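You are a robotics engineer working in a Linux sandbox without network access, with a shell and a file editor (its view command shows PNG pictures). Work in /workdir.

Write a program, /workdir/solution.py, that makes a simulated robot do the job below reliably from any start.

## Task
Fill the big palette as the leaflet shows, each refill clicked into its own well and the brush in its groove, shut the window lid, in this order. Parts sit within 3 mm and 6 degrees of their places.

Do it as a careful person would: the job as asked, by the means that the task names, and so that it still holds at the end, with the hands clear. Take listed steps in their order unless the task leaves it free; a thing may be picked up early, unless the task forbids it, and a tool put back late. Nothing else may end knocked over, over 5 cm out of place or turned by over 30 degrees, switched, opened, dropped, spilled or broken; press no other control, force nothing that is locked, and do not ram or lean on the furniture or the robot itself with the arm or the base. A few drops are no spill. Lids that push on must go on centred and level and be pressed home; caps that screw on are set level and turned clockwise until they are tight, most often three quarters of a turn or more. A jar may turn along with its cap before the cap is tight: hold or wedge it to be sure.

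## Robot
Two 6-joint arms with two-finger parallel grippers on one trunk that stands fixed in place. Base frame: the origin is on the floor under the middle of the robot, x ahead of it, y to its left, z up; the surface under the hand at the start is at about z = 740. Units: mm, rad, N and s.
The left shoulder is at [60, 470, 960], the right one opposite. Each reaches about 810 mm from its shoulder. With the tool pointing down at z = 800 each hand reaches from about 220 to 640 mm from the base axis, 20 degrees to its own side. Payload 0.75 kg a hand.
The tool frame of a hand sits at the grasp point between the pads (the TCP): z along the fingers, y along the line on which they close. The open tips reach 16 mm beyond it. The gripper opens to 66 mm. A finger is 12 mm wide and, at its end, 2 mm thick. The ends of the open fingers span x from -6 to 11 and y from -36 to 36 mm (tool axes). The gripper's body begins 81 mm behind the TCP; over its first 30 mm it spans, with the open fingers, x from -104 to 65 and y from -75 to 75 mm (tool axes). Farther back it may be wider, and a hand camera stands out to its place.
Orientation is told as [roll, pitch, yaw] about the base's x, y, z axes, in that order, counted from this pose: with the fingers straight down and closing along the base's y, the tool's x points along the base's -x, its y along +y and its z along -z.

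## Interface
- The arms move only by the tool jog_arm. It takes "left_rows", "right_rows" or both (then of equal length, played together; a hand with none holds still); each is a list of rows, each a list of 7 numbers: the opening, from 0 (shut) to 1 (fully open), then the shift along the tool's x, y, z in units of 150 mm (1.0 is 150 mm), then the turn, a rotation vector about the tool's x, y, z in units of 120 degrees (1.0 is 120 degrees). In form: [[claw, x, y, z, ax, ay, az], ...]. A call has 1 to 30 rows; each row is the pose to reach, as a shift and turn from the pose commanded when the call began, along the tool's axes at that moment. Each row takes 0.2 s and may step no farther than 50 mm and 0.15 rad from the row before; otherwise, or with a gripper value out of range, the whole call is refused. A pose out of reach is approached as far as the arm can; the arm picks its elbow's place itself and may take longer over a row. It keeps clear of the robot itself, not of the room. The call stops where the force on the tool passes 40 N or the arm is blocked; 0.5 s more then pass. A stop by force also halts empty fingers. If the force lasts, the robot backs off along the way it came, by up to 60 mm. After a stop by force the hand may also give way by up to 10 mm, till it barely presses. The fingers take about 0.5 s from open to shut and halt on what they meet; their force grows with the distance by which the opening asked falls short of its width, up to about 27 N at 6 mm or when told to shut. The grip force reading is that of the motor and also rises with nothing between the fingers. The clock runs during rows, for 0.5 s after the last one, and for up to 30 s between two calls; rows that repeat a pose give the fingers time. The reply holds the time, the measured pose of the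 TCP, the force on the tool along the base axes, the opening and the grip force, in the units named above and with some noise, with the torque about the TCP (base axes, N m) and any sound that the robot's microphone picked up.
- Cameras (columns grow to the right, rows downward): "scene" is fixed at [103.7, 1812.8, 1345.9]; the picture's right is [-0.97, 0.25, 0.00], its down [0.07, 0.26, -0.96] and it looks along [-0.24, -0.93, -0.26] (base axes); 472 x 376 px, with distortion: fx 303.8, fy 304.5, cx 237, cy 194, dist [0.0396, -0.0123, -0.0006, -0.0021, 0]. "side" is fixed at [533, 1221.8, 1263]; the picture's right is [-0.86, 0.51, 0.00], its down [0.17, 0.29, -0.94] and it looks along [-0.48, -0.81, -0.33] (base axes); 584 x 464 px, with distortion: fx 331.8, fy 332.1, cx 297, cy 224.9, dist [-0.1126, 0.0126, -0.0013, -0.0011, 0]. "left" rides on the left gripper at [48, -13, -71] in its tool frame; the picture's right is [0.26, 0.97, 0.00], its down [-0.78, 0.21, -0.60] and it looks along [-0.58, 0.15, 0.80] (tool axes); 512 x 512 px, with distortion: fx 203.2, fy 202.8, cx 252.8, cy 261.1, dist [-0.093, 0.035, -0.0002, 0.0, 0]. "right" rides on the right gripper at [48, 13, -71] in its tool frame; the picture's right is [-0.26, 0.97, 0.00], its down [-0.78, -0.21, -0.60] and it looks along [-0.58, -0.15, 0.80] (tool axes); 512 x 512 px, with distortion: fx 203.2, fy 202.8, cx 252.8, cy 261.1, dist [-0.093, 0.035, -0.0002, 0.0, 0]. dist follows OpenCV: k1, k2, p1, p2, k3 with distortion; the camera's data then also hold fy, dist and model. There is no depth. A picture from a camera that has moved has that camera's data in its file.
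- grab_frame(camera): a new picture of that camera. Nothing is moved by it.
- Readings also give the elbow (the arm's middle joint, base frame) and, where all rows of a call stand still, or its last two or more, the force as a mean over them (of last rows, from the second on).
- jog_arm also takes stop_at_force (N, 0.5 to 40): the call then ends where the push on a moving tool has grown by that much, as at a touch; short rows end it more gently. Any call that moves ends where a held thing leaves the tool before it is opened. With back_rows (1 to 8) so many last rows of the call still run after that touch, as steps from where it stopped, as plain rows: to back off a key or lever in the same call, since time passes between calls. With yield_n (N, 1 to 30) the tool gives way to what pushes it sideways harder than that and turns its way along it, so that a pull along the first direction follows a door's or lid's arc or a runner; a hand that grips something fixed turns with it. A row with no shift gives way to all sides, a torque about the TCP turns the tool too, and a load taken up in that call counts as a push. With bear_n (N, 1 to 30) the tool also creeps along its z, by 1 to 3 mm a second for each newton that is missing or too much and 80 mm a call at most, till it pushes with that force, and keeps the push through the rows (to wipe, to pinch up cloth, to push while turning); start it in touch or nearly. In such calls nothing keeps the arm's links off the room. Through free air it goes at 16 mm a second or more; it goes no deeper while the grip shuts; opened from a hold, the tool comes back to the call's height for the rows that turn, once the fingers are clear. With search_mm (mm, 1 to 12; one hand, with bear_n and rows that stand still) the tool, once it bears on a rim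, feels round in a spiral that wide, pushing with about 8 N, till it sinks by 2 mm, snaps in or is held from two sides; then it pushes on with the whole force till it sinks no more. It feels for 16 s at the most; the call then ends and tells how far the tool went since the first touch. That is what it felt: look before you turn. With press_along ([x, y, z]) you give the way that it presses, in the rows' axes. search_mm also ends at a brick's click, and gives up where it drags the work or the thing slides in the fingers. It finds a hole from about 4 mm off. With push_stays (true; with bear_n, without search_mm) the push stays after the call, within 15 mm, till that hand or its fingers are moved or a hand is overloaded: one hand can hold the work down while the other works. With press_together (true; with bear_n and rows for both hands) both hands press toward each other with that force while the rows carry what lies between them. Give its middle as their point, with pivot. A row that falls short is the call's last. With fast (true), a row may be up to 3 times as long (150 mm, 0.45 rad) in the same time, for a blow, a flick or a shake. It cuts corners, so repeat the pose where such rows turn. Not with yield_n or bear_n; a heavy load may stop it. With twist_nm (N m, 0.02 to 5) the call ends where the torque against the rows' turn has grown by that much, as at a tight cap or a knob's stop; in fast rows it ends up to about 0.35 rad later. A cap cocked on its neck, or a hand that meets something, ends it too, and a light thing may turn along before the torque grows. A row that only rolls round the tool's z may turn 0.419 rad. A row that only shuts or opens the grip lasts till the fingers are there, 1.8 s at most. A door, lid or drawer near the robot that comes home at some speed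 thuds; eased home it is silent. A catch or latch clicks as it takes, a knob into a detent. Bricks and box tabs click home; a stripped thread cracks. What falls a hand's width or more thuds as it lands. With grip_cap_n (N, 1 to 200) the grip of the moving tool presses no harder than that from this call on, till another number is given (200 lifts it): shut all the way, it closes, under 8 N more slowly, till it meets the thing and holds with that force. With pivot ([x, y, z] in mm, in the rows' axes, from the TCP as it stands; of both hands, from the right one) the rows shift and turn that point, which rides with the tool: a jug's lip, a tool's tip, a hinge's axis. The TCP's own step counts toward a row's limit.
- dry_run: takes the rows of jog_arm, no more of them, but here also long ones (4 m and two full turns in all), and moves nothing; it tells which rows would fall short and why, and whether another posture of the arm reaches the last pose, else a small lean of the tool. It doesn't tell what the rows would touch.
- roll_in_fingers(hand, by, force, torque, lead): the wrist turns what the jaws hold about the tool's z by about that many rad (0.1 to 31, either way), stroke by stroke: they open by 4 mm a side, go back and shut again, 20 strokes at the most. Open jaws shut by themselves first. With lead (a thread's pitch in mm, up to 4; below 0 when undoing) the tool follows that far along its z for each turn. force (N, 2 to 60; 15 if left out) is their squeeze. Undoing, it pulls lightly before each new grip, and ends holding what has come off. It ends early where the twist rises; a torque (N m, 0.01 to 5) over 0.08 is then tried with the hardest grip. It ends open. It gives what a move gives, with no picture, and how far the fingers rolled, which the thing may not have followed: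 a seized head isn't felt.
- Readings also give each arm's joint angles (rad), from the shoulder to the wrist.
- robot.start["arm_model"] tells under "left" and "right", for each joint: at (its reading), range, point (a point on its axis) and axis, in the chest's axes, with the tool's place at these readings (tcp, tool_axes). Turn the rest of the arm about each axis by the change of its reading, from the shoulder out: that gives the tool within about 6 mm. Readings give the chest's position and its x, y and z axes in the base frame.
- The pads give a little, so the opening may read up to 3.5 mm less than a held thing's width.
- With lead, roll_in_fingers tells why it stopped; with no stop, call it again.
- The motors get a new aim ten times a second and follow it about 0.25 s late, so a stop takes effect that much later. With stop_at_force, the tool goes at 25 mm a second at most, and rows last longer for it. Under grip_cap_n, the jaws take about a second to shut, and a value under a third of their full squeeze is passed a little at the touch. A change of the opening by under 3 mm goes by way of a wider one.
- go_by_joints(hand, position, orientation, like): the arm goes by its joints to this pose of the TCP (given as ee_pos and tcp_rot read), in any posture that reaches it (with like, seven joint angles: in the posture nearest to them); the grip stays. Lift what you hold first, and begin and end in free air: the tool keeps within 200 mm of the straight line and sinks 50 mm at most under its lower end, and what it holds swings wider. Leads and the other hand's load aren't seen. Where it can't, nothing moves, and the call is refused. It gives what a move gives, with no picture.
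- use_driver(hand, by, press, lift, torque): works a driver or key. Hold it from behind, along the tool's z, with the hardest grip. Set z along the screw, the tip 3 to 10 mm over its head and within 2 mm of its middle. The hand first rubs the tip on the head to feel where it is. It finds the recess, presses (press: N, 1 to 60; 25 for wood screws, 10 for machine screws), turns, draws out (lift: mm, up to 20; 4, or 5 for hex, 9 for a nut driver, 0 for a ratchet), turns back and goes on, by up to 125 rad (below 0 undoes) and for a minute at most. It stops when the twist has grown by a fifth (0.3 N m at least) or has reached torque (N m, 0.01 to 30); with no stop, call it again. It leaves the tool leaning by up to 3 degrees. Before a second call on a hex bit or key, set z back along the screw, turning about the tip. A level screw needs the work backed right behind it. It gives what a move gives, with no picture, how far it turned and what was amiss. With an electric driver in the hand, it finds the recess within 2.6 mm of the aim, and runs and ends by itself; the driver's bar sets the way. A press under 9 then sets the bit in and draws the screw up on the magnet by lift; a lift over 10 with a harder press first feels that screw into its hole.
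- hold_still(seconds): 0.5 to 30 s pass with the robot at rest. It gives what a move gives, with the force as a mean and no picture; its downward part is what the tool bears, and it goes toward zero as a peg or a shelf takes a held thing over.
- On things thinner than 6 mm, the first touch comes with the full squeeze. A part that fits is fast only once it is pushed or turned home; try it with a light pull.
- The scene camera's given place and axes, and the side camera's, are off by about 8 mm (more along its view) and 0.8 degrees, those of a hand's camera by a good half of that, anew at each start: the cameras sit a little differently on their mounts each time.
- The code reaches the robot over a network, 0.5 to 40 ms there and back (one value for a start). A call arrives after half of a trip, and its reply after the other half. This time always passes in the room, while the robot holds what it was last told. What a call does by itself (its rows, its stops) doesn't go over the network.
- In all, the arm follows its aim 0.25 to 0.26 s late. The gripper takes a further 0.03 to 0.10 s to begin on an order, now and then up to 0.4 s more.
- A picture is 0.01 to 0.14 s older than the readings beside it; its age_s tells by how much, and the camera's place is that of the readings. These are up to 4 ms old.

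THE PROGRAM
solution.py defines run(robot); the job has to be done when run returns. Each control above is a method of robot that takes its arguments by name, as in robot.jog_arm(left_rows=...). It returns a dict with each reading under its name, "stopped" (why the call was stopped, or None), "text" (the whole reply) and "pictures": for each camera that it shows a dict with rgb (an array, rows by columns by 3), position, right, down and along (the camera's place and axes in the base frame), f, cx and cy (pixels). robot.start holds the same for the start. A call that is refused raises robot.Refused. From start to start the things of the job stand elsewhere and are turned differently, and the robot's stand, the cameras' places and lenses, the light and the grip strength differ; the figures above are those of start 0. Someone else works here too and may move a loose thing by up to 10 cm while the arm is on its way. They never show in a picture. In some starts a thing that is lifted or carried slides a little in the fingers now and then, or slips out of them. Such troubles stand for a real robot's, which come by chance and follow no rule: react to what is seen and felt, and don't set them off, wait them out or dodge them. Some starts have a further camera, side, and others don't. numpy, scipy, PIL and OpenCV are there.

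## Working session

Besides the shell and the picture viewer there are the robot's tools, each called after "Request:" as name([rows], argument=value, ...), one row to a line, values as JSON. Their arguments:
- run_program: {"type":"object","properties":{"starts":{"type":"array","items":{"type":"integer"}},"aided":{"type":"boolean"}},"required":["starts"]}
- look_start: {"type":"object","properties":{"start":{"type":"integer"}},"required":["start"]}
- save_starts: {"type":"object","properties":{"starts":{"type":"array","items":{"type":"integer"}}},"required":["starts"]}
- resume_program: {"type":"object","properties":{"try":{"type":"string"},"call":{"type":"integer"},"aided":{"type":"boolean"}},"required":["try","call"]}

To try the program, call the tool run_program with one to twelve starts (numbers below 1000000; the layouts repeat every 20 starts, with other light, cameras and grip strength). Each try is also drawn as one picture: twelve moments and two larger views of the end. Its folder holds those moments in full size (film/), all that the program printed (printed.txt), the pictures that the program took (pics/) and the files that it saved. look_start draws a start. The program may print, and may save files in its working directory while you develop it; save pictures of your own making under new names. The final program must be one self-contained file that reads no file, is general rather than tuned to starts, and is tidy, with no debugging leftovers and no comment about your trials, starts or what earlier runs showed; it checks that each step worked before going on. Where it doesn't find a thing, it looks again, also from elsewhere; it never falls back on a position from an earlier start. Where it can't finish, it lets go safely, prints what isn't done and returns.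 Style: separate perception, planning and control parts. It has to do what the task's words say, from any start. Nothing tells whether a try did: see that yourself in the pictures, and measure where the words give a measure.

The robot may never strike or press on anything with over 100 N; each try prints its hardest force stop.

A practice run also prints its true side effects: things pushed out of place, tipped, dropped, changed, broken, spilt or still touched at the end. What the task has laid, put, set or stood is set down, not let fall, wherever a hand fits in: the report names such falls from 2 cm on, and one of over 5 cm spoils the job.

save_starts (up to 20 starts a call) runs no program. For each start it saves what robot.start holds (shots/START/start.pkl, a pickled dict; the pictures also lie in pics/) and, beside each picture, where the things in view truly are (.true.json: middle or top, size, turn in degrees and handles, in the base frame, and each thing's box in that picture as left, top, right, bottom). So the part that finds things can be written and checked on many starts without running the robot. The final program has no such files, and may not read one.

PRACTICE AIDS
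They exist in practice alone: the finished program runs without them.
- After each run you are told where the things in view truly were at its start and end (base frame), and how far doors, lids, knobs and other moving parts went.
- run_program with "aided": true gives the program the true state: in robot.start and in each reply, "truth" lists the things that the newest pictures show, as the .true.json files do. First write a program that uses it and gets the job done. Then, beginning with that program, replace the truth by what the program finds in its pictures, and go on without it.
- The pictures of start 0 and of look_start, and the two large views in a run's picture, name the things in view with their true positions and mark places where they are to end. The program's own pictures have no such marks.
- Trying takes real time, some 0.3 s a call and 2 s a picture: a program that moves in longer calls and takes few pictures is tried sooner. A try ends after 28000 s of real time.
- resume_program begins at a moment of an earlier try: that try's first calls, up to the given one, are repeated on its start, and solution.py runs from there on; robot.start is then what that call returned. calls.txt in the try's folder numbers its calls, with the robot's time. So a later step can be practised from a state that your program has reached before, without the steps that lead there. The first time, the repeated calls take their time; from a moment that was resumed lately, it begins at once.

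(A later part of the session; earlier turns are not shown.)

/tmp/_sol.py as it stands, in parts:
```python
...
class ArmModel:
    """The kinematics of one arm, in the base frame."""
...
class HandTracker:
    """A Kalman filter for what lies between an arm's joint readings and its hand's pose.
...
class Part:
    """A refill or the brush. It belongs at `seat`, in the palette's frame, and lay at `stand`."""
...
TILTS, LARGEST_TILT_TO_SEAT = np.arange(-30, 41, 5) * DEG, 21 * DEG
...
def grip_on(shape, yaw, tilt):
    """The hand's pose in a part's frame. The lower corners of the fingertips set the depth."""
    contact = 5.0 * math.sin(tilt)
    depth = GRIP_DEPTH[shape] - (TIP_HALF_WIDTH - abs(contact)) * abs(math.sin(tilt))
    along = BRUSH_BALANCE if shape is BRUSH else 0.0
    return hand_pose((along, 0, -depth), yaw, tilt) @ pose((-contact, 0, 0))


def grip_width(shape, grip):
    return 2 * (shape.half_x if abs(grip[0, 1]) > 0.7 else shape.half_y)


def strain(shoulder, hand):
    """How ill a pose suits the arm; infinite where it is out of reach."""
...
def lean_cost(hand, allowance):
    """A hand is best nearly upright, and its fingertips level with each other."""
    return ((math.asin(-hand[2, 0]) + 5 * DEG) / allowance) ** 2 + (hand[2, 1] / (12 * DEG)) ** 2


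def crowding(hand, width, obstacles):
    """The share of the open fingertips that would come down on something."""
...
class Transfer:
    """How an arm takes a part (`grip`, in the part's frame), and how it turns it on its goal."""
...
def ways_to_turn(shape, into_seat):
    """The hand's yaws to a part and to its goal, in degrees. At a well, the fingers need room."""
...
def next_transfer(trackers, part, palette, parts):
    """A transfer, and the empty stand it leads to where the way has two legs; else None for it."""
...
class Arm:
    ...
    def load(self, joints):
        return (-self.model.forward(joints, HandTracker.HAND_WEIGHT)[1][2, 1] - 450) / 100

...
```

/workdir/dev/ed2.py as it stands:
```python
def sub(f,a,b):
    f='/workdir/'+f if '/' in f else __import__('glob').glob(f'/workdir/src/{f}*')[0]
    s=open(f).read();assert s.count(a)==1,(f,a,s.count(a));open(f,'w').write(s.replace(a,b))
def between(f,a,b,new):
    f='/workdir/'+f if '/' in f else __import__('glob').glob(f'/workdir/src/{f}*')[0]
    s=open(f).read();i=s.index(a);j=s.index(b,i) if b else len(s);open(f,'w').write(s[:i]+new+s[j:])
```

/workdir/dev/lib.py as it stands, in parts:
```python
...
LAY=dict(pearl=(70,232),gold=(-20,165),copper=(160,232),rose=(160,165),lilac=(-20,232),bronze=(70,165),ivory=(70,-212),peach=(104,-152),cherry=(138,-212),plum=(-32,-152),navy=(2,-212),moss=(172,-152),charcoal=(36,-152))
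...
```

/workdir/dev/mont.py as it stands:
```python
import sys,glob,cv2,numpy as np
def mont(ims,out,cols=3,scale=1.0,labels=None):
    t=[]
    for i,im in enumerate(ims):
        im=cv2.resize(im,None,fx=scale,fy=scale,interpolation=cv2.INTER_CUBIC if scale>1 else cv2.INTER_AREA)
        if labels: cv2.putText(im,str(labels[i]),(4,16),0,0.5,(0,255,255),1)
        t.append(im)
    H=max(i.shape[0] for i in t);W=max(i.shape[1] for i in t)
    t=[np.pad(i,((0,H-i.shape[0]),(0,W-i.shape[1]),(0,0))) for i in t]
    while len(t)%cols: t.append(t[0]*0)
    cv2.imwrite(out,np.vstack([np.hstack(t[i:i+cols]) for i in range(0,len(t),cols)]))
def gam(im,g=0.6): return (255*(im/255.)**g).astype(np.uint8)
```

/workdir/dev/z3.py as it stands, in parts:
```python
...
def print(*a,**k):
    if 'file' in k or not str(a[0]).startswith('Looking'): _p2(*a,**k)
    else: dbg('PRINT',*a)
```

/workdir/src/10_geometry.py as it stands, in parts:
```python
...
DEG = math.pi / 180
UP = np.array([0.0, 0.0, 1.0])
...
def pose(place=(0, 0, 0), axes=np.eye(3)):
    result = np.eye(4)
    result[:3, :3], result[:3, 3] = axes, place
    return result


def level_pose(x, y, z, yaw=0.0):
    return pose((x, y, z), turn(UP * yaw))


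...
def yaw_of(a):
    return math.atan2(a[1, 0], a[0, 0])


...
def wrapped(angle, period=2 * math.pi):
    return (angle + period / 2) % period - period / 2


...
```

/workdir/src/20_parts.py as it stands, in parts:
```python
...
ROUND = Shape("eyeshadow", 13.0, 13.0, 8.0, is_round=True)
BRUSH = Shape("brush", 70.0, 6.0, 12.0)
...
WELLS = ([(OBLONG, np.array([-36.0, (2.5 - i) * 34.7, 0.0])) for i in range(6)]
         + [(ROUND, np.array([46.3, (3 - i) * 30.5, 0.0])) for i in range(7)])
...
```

```bash
cd /workdir && grep -n -B14 -A8 "did not get to" runs/030_start117/dbg.txt | cut -c1-190; echo ------; grep -n -B24 -A3 "does not lie in" runs/030_start107/dbg.txt | cut -c1-190; echo -----; grep -B22 -A1 "does not lie in" runs/026_start107/dbg.txt | cut -c1-190
```

```text
54-59 95   grip 55.2 55.5
55-60 96 PRINT Looking again: the palette is not where it was.
56-64 107  untracked#14 193 540 [  7.1 -15.4  -0.9  -0.4  -0.   -2.2]
57-64 107  untracked#15 193 540 [  7.1 -15.4  -0.9  -0.4  -0.   -2.2]
58-66 110 sight#16 right True (array([ 384.1, -128. ,    0. ]), 1.9) [1.17, 1.25, 1.39]
59-68 117  look#17 look_over r [ 19.6  -2.7 109.4] 557 591 [ 0.7 -0.5 -0.3 -0.1 -0.  -0. ] [407.0, -110.0, 754.0]
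60-72 127  look#18 look_over l [ -6.8 171.  110.1] 212 269 [ 0.5  1.   0.1 -0.3  0.1  0.1] [407.0, -110.0, 754.0]
61-72 127 PLAN gold left tilt -30 yaw 92 cost 2.8 
62-74 133  look#19 approach l [-23.8 160.7  30.9] 113 175 [ 0.6  0.9 -0.  -0.  -0.2  0. ] [407.0, -110.0, 754.0]
63-74 133   part 58 58 [-0.2 -0.3  1.3  0.   0.   0.1] at [-21.3 165.    8.3] T [-21. 165.   7.] -90.0 0 lean 0
64-77 136   settle True [-0.1 -0.9  0.8  0.1 -0.2 -0. ]
65-78 139   grip 0 48.5
66-79 141 STOP stopped in row 3 (left hand): the held thing left the tool; the commanded pose is now the measured one
67-80 142   grip 55.2 55.3
68:81 143 PRINT Looking again: the left arm did not get to its goal.
69-85 153  look#20 look_over r [ 18.1  -3.  109.1] 558 595 [-1.  -1.1 -0.   0.   0.  -0.1] [407.0, -110.0, 754.0]
70-85 153 PLAN gold left tilt -30 yaw 91 cost 2.8 
71-89 165  look#21 approach l [-19.2 164.4  29.1] 105 164 [0.5 0.9 0.  0.  0.  0.2] [407.0, -110.0, 754.0]
72-89 165   part 58 58 [-1.   0.2  1.5  0.   0.  -0.7] at [-20.6 166.6   8.5] T [-20. 166.   7.] -92.0 0 lean 0
73-91 167   settle True [-0.3 -0.3  0.3  0.3 -0.  -0.1]
74-92 169   grip 0 48.4
75-96 173  look#22 bring l [-34.8  52.6  11.2] 198 261 [ 0.1 -0.5 -0.1 -0.3 -0.1 -0.1] [407.0, -110.0, 754.0]
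76-96 173   part 42 42 [-0.1  0.6 -0.2  0.3 -0.2  0.2] at [-34.9  54.   14.4] T [-35.  54.  14.] -90.0 1 lean 1
------
13-13 36   found ivory [  69.5 -210.2    7. ] T [  70. -212.    7.] 90.0 0
14-13 36   found peach [ 103.4 -150.5    7. ] T [ 104. -152.    7.] 90.0 0
15-13 36   found cherry [ 137.  -210.4    7. ] T [ 138. -212.    7.] 90.0 0
16-13 36   found plum [ -32.6 -151.     0. ] T [ -32. -152.    7.] 90.0 0
17-13 36   found navy [   1.5 -211.8    7. ] T [   2. -212.    7.] 90.0 0
18-13 36   found moss [ 171.2 -150.4    7. ] T [ 172. -152.    7.] 90.0 0
19-13 36   found charcoal [  37.3 -151.     0. ] T [  36. -152.    7.] 90.0 0
20-13 36   found brush [  70.2 -267.8   11. ] T [  70. -270.   11.] 0.0 0
21-13 36 PLAN pearl left tilt -25 yaw 88 cost 2.8 
22-15 42  look#6 approach l [ 71.8 232.7  27.8] 31 33 [-0.4  4.  -1.3  0.3 -0.3  0.1] [357.0, -160.0, 754.0]
23-15 42   part 60 60 [-2.2  1.3  0.2  0.   0.   0.2] at [ 68.7 235.    7.2] T [ 70. 232.   7.] -90.0 0 lean 0
24-18 45   settle True [-0.3 -0.1 -0.8  0.6  0.3 -0.1]
25-19 47   grip 0 48.6
26-23 52  look#7 bring l [-33.5  79.1  15.7] 214 255 [ 2.  -3.3 -1.5 -0.3 -0.6 -0. ] [357.0, -160.0, 754.0]
27-23 52   part 40 43 [ 0.   0.1  1.8  0.9 -0.1 -0. ] at [-33.5  82.1  18.6] T [-33.  82.  20.] -90.0 2 lean 1
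28-23 52   held [-1.6 -0.1 -3.9] 48.6
29-24 54   settle True [0.6 0.6 0.5 0.4 0.1 0.1]
30-26 56   push 2 [0.8 1.  1.3] F [-5.1, 8.8, 4.8] T [-35.  87.   9.] -91.0 2
31-27 56   push 2 [1.  0.7 1.2] F [1.5, -3.2, 7.8] T [-35.  87.   9.] -91.0 2
32-28 57   push 3 [1.2 0.8 1.2] F [-0.5, 0.1, 7.0] T [-35.  87.   8.] -90.0 3
33-29 58   push 4 [1.2 0.8 1.2] F [2.6, -3.9, 7.3] T [-35.  87.   8.] -90.0 3
34-31 60   grip 55.2 55.3
35-33 62  look#8 move_to l [-30.3  85.3  26.6] 238 279 [ 3.  -1.2  0.1 -0.2 -0.1 -0.7] [355.0, -159.0, 754.0]
36-33 62   part 60 60 [ 5.6  0.3 -0.3  0.5 -3.2  0.4] at [-30.4  87.2   5.2] T [-29.5  87.6   7. ] -89.0 5 lean 3
37:33 62 PRINT Looking again: the highlighter does not lie in its place.
38-37 73  look#9 look_over r [ 19.6  -0.4 112. ] 530 602 [-0.3  0.4  1.1 -0.3 -0.1  0. ] [355.0, -159.0, 754.0]
39-37 73 PLAN pearl right tilt -5 yaw 90 cost 1.0 
40-39 80  look#10 approach r [-28.   83.7  26.5] 197 262 [-0.7 -0.2  0.2  0.1 -0.1  0. ] [355.0, -159.0, 754.0]
-----
146 229   held [ 1.9  0.1 -3.7] 48.6
151 235   settle True [ 0.6 -0.   0.5  0.7 -0.   0. ]
153 237   push 2 [ 1.7 -1.4  0.6] F [-2.4, -3.7, 6.4]
155 239   grip 55.2 54.9
157 240  look#20 move_to r [-19.2 167.9  27.5] 25 29 [ 0.5  0.5  0.   0.  -0.  -0.1] 
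157 240   part 58 58 [ 1.8 -1.1  0.1 -0.1 -0.1 -0.1] at [-19.2 164.8   7.1] lean 0
157 240 PLAN rose right tilt -15 yaw -92 cost 1.3 
160 251  look#21 approach r [-19.9 165.1  26.3] 250 356 [ 0.   0.4 -0.2 -0.2 -0.  -0. ] 
160 251   part 58 58 [-0.   0.5  0.8  0.1  0.1  0. ] at [-19.2 165.5   7.9] lean 0
162 253   settle True [-0.9 -0.6 -0.3 -0.1  0.3 -0.5]
163 255   grip 0 48.3
167 260  look#22 bring r [-35.5 -17.5  13.7] 258 288 [-0.6 -0.5 -0.4 -0.1  0.1 -0. ] 
167 260   part 44 44 [-0.   0.3  0.4 -0.1  0.2  0.1] at [-35.5 -17.6  18.1] lean 0
167 260   held [ 1.1 -0.  -4.3] 48.3
170 263   settle True [-0.4 -0.1  0.  -0.3  0.5 -0.3]
172 265   push 2 [-0.8 -0.1  2.8] F [-0.4, -0.3, 1.1]
173 266   push 2 [-1.  -0.4  2.3] F [-2.8, -0.2, 4.3]
174 267   push 3 [-0.9 -0.5  1.9] F [0.1, 1.0, 7.1]
175 268   push 4 [-0.9 -0.4  1.9] F [-0.3, 0.4, 8.3]
177 270   grip 55.2 55.4
179 272  look#23 move_to r [-40.3 -18.3  25.2] 288 326 [-4.3 -0.7  0.2 -0.   0.  -0. ] 
179 272   part 57 58 [-3.9 -0.1  1.4 -2.   2.5  0.3] at [-39.9 -17.6   6.9] lean 3
179 272 PRINT Looking again: the highlighter does not lie in its place.
181 277  look#24 look_over r [ 18.9   2.5 110.2] 505 595 [ 0.2  0.5  0.4 -0.2  0.  -0.1] 
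```

```bash
cd /workdir && for r in 105 117; do echo == $r; grep  "MISLED\|FAKE\|PRESS\|sight#\|PRINT L\|lid press\|heard click" runs/030_start$r/dbg.txt | cut -c1-120; done; grep -h "look#.* lower" runs/030_*/dbg.txt; tail -32 runs/030_start117/dbg.txt | cut -c1-150
```

```text
== 105
1 0 sight#0 left True (array([347.2, -70.4,   0. ]), 2.0) [1.12, 1.23, 1.33]
2 0 sight#1 right True (array([347.2, -70.4,   0. ]), 2.0) [0.85, 0.89, 0.96]
37 68 PRESS pearl
44 78 PRINT MISLED palette [43.4 23.8] -15
65 107 PRINT Looking again: the palette is not where it was.
71 120 sight#15 right True (array([347.3, -70.9,   0. ]), 1.9) [0.85, 0.89, 0.96]
99 166 PRESS gold
133 207 PRESS copper
141 218 PRINT MISLED part
143 221 PRINT Looking again: the highlighter is not where it should be.
180 281 PRESS rose
244 360 PRINT FAKE POP
244 360 PRESS bronze
255 381 PRESS lilac
265 392 PRESS rose
275 404 PRINT FAKE SNAP
294 431 PRESS ivory
309 451 PRINT MISLED palette [16.6 50. ] -6
322 469 PRINT Looking again: the palette is not where it was.
326 477 sight#48 right True (array([347.3, -69. ,   0. ]), 1.7) [0.85, 0.89, 0.96]
353 521 PRESS peach
378 554 PRESS cherry
384 562 PRINT MISLED palette [ 12.6 -16.4] -1
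400 582 PRESS plum
413 601 PRINT MISLED palette [-1.6 11.9] -1
428 617 PRESS navy
437 628 PRINT MISLED part to neighbour
439 632 PRINT Looking again: the eyeshadow is not where it should be.
468 675 PRESS moss
497 712 PRINT MISLED part
499 716 PRINT Looking again: the brush is not where it should be.
532 764 PRINT MISLED palette [ -1.7 -40. ] -1
534 766 PRINT Looking again: the palette is not where it was.
538 772 sight#90 right True (array([347.8, -70. ,   0. ]), 1.6) [0.85, 0.89, 0.96]
552 804 PRINT Looking again: fake.
563 834    heard click follow
564 836 PRINT FAKE no click
567 843   lid press [-64.  -20.2  48.9] w 37.5 now -0.0 pal [358.0, -60.0, 754.0] -91.0 0
568 844   lid press [-64.2 -20.2  22.6] w 20.2 now -0.0 pal [358.0, -60.0, 754.0] -91.0 0
570 846   lid press [-63.2 -20.1  13.5] w 0.0 now -0.0 pal [358.0, -60.0, 754.0] -91.0 0
575 852   lid press [-62.9 -20.1  50.3] w 0.0 now -0.0 pal [358.0, -60.0, 754.0] -91.0 0
== 117
1 0 sight#0 left False False [1.23, 1.23, 1.23]
2 0 sight#1 right True (array([ 382.9, -128.4,    0. ]), 2.0) [1.17, 1.25, 1.39]
5 9 sight#2 left True (array([ 382.9, -128.4,    0. ]), 2.0) [1.19, 1.31, 1.46]
37 68 PRESS pearl
43 78 PRINT MISLED palette [ 5.9 89.2] -2
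60 96 PRINT Looking again: the palette is not where it was.
66 110 sight#16 right True (array([ 384.1, -128. ,    0. ]), 1.9) [1.17, 1.25, 1.39]
81 143 PRINT Looking again: the left arm did not get to its goal.
112 188 PRESS gold
145 228 PRESS copper
151 238 PRINT MISLED part
153 241 PRINT Looking again: the highlighter is not where it should be.
210 332 PRESS rose
261 407 PRESS lilac
319 490 PRINT FAKE POP
319 490 PRESS bronze
327 505 PRESS lilac
336 518 PRESS rose
343 530 PRINT FAKE SNAP
361 556 PRESS ivory
373 573 PRINT MISLED palette [20.8 43.2] -9
388 593 PRINT Looking again: the palette is not where it was.
392 601 sight#59 right True (array([ 382.4, -127.8,    0. ]), 1.9) [1.17, 1.25, 1.39]
425 649 PRESS peach
455 688 PRESS cherry
463 698 PRINT MISLED palette [-28.8   8.3] -2
485 727 PRINT Looking again: the palette is not where it was.
510 766 PRESS plum
522 784 PRINT MISLED palette [ -1.3 -11.9] 3
537 800 PRESS navy
543 808 PRINT MISLED part to neighbour
545 813 PRINT Looking again: the eyeshadow is not where it should be.
572 855 PRESS moss
599 886 PRESS charcoal
607 899 PRINT MISLED part
609 903 PRINT Looking again: the brush is not where it should be.
652 959 PRINT MISLED palette [-25.   31.2] -7
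654 962 PRINT Looking again: the palette is not where it was.
658 967 sight#105 right True (array([ 382.2, -128.4,    0. ]), 2.1) [1.17, 1.25, 1.39]
672 1001 PRINT Looking again: fake.
683 1030    heard click follow
684 1032 PRINT FAKE no click
687 1039   lid press [-62.3 -22.6  46.2] w 34.6 now -0.0 pal [406.0, -111.0, 754.0] -90.0 0
688 1040   lid press [-63.4 -22.5  21.1] w 13.8 now -0.0 pal [406.0, -111.0, 754.0] -90.0 0
690 1042   lid press [-63.  -20.8  13.2] w 0.1 now -0.0 pal [406.0, -111.0, 754.0] -90.0 0
695 1048   lid press [-63.2 -20.3  52.2] w 0.1 now -0.0 pal [406.0, -111.0, 754.0] -90.0 0
548 812  look#96 lower r [  68.2 -132.3  130.8] 374 482 [-0.1 -0.  -0.1 -0.  -0.1  0.1] [309.0, -60.0, 754.0]
557 814  look#94 lower r [  67.6 -133.1  129.4] 353 485 [-0.1  0.3 -0.3 -0.1 -0.1  0.2] [358.0, -60.0, 754.0]
632 925  look#103 lower r [  67.5 -131.5  129.2] 380 480 [-0.6  0.6 -0.3 -0.  -0.1 -0. ] [356.0, -160.0, 754.0]
677 1011  look#109 lower r [  68.4 -133.5  129.1] 373 480 [-0.   0.4 -0.1 -0.  -0.  -0.1] [406.0, -111.0, 754.0]
667 984   grip 0 2.6
668 988   lid stand_up [ 136.5 -110.2   68.4] w 2.8 now 133.4 pal [407.0, -111.0, 754.0] -90.0 0
669 994   lid stand_up [  65.9 -110.    93.1] w 2.8 now 87.1 pal [407.0, -111.0, 754.0] -90.0 0
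670 995   grip 20 19.8
672 1001   lid stand_up [  37.3 -162.4  129.1] w 19.8 now 87.1 pal [406.0, -111.0, 754.0] -90.0 0
672 1001 PRINT Looking again: fake.
674 1005  look#108 look_over r [  2.4  -9.3 180. ] 460 506 [ 0.8  0.4  0.   0.  -0.   0.2] [406.0, -111.0, 754.0]
674 1005   lid_at 0.0 False
674 1005   lid_at 3.1 False
676 1011   lid lower [  68.4 -133.9  129.2] w 65.4 now 87.1 pal [406.0, -111.0, 754.0] -90.0 0
677 1011  look#109 lower r [  68.4 -133.5  129.1] 373 480 [-0.   0.4 -0.1 -0.  -0.  -0.1] [406.0, -111.0, 754.0]
678 1014   lid lower [  64.5 -102.8   85.8] w 65.4 now 87.1 pal [406.0, -111.0, 754.0] -90.0 0
679 1019   grip 0 11.5
680 1021   lid lower [ 33.8 -99.3  74.2] w 25.4 now 64.7 pal [406.0, -111.0, 754.0] -90.0 0
681 1024   lid lower [  2.3 -91.7  44.6] w 39.5 now 31.7 pal [406.0, -111.0, 754.0] -90.0 0
682 1028   lid lower [-15.3 -82.9  18.5] w 53.8 now 7.5 pal [406.0, -111.0, 754.0] -90.0 0
683 1030    heard click follow
683 1030   lid lower [-15.8 -96.4  15.4] w 53.6 now -0.0 pal [406.0, -111.0, 754.0] -90.0 0
684 1032   lid lower [ -17.4 -101.2   52.5] w 53.6 now -0.0 pal [406.0, -111.0, 754.0] -90.0 0
684 1032 PRINT FAKE no click
686 1036  look#110 look_over r [  4.   -7.5 180.3] 318 506 [-0.2 -0.7 -0.1  0.  -0.   0.2] [406.0, -111.0, 754.0]
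686 1036   lid_at 0.0 True
687 1039   lid press [-62.3 -22.6  46.2] w 34.6 now -0.0 pal [406.0, -111.0, 754.0] -90.0 0
688 1040   lid press [-63.4 -22.5  21.1] w 13.8 now -0.0 pal [406.0, -111.0, 754.0] -90.0 0
689 1041   settle True [ 0.8 -1.8 -0.3 -0.3  0.2 -0.1]
690 1042   lid press [-63.  -20.8  13.2] w 0.1 now -0.0 pal [406.0, -111.0, 754.0] -90.0 0
691 1043   push 4 [ 0.3 -1.6  0.3] F [1.9, 0.4, 3.3] T [11. -1.  8.] -90.0 0
692 1044   push 8 [ 0.4 -1.6  0.2] F [-3.5, -5.3, 11.9] T [11. -1.  8.] -90.0 0
693 1045   push 12 [ 0.4 -1.7  0.1] F [-3.1, -4.7, 15.9] T [11. -1.  8.] -90.0 1
695 1048   lid press [-63.2 -20.3  52.2] w 0.1 now -0.0 pal [406.0, -111.0, 754.0] -90.0 0
695 1048 PRINT Done: the refills and the brush are in place, and the lid is shut.
696 1049   grip 6.1 5.8
```

```bash
cd /workdir/dev && ls ../shots | tr '\n' ' ' && python - <<'E'
from ed2 import *
between('60','def ways_to_turn','    for option in sorted','''def ways_to_turn(shape, swing, into_seat):
    """The hand's yaws to a part and to its goal, which is turned from it by `swing`.

    In the palette, the fingers have room only across the rows."""
    if shape is ROUND:
        yaws = np.arange(0, 360, 30) * DEG + swing
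        return list(product(yaws, np.array((60, 90, 120, -60, -90, -120)) * DEG))
    if shape is BRUSH:
        return [(0, 0), (math.pi, math.pi)]
    by_ends, by_sides = (list(product((yaw, yaw - math.pi), repeat=2)) for yaw in (math.pi / 2, 0))
    return by_ends if into_seat else by_ends + by_sides


def best_transfer(trackers, shape, place, goal, obstacles, into_seat):
    """The easiest way to bring a part from a place to a goal, turning it little; or None."""
    shoulders, options = {side: tracker.shoulder for side, tracker in trackers.items()}, []
    tilts = TILTS[TILTS < LARGEST_TILT_TO_SEAT] if into_seat else TILTS
    ways = ways_to_turn(shape, yaw_of(goal) - yaw_of(place), into_seat)
    for (side, shoulder), tilt, (yaw, end) in product(shoulders.items(), tilts, ways):
        grip, turned = grip_on(shape, yaw, tilt), level_pose(0, 0, 0, end - yaw)
        hands = place @ grip, goal @ turned @ grip
        cost = sum(strain(shoulder, hand) for hand in hands)
        if cost < math.inf:
            cost += sum(lean_cost(hand, (31 if into_seat else 49) * DEG) for hand in hands)
            swing = abs(wrapped(yaw_of(goal @ turned) - yaw_of(place)))
            cost += 0.3 * swing + (shape is ROUND) * (abs(math.cos(end)) + min(swing, 0.5))
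            cost += 20 * crowding(place @ grip, grip_width(shape, grip), obstacles)
            options.append(Transfer(side, grip, turned, cost))
''')
E
cat > g2.py <<'E'
from lib import *
import random
for n,(x,y) in {0:(307,-60),1:(307,-110),5:(357,-60),7:(357,-160),8:(307,-160),17:(407,-110)}.items():
    st=pickle.load(open(f'/workdir/shots/{n}/start.pkl','rb'))
    tr={s:HandTracker(ArmModel(st,s)) for s in('left','right')}
    pal=level_pose(x-2,y,0,0);parts=[]
    for (k,p),(shape,mid) in zip(LAY.items(),WELLS):
        place=pal@level_pose(*p,7,random.random()*3 if shape is ROUND else 0)
        q=Part(shape,place,None,pose(mid+UP*5.5),place);q.name=k;parts.append(q)
    place=pal@level_pose(70,-270,11,0);q=Part(BRUSH,place,None,level_pose(10.8,0,8,-math.pi/2),place);q.name='brush';parts.append(q)
    out=[]
    for q in parts:
        for _ in range(3):
            T,stand=next_transfer(tr,q,pal,parts);g=(pal@q.seat if stand is None else stand)@T.turned;a=q.place@T.grip
            out.append('%s %s t%.0f y%.0f turn%.0f c%.1f%s'%(q.name[:4],T.side[0],math.asin(-a[2,0])/DEG,math.atan2(-a[0,1],a[1,1])/DEG,wrapped(yaw_of(g)-yaw_of(q.place))/DEG,T.cost,'' if stand is None else ' RELAY'))
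            q.place=g
            if stand is None: break
    print(n,' | '.join(out))
E
python g2.py
```

```text
0 1 10 11 12 13 14 15 16 17 18 19 2 3 4 48 5 6 7 8 9 0 pear l t-0 y-90 turn0 c1.0 | gold l t5 y-90 turn0 c1.2 | copp l t10 y-90 turn0 c1.8 | rose l t-25 y90 turn0 c2.5 | lila l t-30 y90 turn0 c3.1 | bron r t-30 y-90 turn0 c4.5 | ivor r t-20 y-90 turn0 c1.8 | peac r t-15 y-90 turn0 c1.4 | cher r t-10 y-90 turn0 c1.1 | plum r t-10 y-90 turn0 c0.9 | navy r t-5 y-90 turn0 c0.8 | moss r t-5 y-90 turn0 c0.9 | char r t-5 y-90 turn0 c0.8 | brus r t-5 y-0 turn-90 c1.5
1 pear l t10 y-90 turn0 c1.5 | gold l t15 y-90 turn0 c2.1 | copp l t-25 y90 turn0 c2.8 | rose l t-30 y90 turn0 c4.0 | lila r t-30 y-90 turn0 c3.5 | bron r t-30 y-90 turn0 c2.6 | ivor r t-15 y-90 turn0 c1.1 | peac r t-10 y-90 turn0 c1.0 | cher r t-5 y-90 turn0 c0.9 | plum r t-5 y-90 turn0 c0.7 | navy r t-5 y-90 turn0 c0.7 | moss r t-5 y-90 turn0 c0.9 | char r t-5 y-90 turn0 c0.7 | brus r t-5 y-0 turn-90 c1.3
5 pear l t-10 y90 turn0 c1.2 | gold l t-15 y90 turn0 c1.4 | copp l t-20 y90 turn0 c2.1 | rose l t-30 y90 turn0 c3.2 | lila l t-30 y90 turn0 c3.6 | bron l t-30 y90 turn0 c5.5 | ivor r t-25 y-90 turn0 c2.6 | peac r t-20 y-90 turn0 c1.9 | cher r t-15 y-90 turn0 c1.4 | plum r t-10 y-90 turn0 c1.0 | navy r t-5 y-90 turn0 c0.9 | moss r t-15 y-90 turn0 c1.3 | char r t-5 y-90 turn0 c0.9 | brus r t-10 y-0 turn-90 c1.5
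7 pear l t-25 y90 turn0 c2.6 | gold r t-15 y-90 turn0 c1.3 | copp l t-30 y-180 turn0 c2.2 RELAY | copp r t-15 y-90 turn0 c1.3 | rose l t40 y-90 turn0 c4.8 RELAY | rose r t-15 y-90 turn0 c1.3 | lila r t-25 y-90 turn0 c2.5 | bron r t-25 y-90 turn0 c2.3 | ivor r t-10 y-90 turn0 c1.0 | peac r t-5 y-90 turn0 c0.9 | cher r t-5 y-90 turn0 c0.9 | plum r t-5 y-90 turn0 c0.7 | navy r t-5 y-90 turn0 c0.7 | moss r t-5 y-90 turn0 c0.9 | char r t-5 y-90 turn0 c0.8 | brus r t-5 y-0 turn-90 c1.3
8 pear l t-20 y90 turn0 c2.3 | gold r t5 y90 turn0 c1.3 | copp l t-25 y90 turn0 c1.7 RELAY | copp r t5 y90 turn0 c1.2 | rose r t-30 y-90 turn0 c3.5 | lila r t-20 y-90 turn0 c2.2 | bron r t-20 y-90 turn0 c1.5 | ivor r t-5 y-90 turn0 c0.9 | peac r t-5 y-90 turn0 c0.9 | cher r t-5 y-90 turn0 c0.8 | plum r t-5 y-90 turn0 c0.7 | navy r t-5 y-90 turn0 c0.7 | moss r t-5 y-90 turn0 c0.8 | char r t-5 y-90 turn0 c0.7 | brus r t-5 y-0 turn-90 c1.2
17 pear l t-20 y90 turn0 c2.0 | gold l t-30 y90 turn0 c2.8 | copp l t-30 y90 turn0 c6.0 | rose l t40 y-0 turn0 c4.4 RELAY | rose r t-30 y-90 turn0 c2.9 | lila l t-15 y90 turn0 c1.0 RELAY | lila r t-30 y-90 turn0 c2.9 | bron l t-30 y90 turn0 c1.8 RELAY | bron r t-30 y-90 turn0 c2.9 | ivor r t-25 y-90 turn0 c2.5 | peac r t-20 y-90 turn0 c1.9 | cher r t-15 y-90 turn0 c1.5 | plum r t-10 y-90 turn0 c1.0 | navy r t-10 y-90 turn0 c0.9 | moss r t-15 y-120 turn30 c2.1 | char r t-5 y-90 turn0 c0.9 | brus r t-5 y-0 turn-90 c1.4
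```

```bash
cd /workdir/dev && python - <<'E'
from ed2 import *
sub('60','''            cost += 0.3 * swing + (shape is ROUND) * (abs(math.cos(end)) + min(swing, 0.5))
''','''            cost += 0.3 * swing + (shape is ROUND) * (abs(math.cos(end)) + (swing > 0.1))
''')
E
python g2.py | tr '|' '\n' | grep "moss\|turn[^0]" ; cd .. && cat src/*.py > solution.py && python -c "import ast;ast.parse(open('solution.py').read())" && grep -c '' solution.py && grep -n '#' solution.py | grep -v '====' 
```

```text
 moss r t-5 y-90 turn0 c0.9 
 brus r t-5 y-0 turn-90 c1.5
 moss r t-5 y-90 turn0 c0.9 
 brus r t-5 y-0 turn-90 c1.3
 moss r t-15 y-90 turn0 c1.3 
 brus r t-10 y-0 turn-90 c1.5
 moss r t-5 y-90 turn0 c0.9 
 brus r t-5 y-0 turn-90 c1.3
 moss r t-5 y-90 turn0 c0.8 
 brus r t-5 y-0 turn-90 c1.2
 moss r t-15 y-90 turn0 c2.2 
 brus r t-5 y-0 turn-90 c1.4
1976
28:# Geometry. Poses are 4 x 4 matrices, lengths are mm and angles rad.
149:# The shapes of the product and of the gripper.
150:#
151:# The bench's frame is the base frame, raised to the top of the palette. The palette's frame
152:# lies in the middle of its top face, with x toward the hinge. A part's frame lies in the
153:# middle of its top, with x along it (to the bristles). A hand's frame has the tool's axes and
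154:# its origin between the fingertips.
200:SUPPORTS = np.array([-1.0, -8.0, -16.0])  # the heights of a stand, the board and the table
205:# Each edge: its two ends, the share left out at each end, and the number of points on it.
222:# Perception: fitting the edges of a known shape to a picture.
501:# Perception: where a hand truly is, relative to the bench and the palette.
645:# Perception: the palette, the loose parts and the leaflet.
1067:# Planning: where to look from, and which hand takes a part in which way.
1248:# Control: one arm with its camera. Goals are poses of the hand in the bench's frame.
1279:    # In mrad for each joint: the sag, its growth, the trail and its growth.
1314:    STIFFNESS = np.array([43.0, 265.0, 227.0, 10.0, 37.0, 10.4]) * 1e3  # N mm per rad
1455:# Control: the job.
1461:    # Where a camera goes in search of the palette: x, y and height on the bench.
1464:    # What a camera looks at in search of the parts: x and y in the palette's frame.
```

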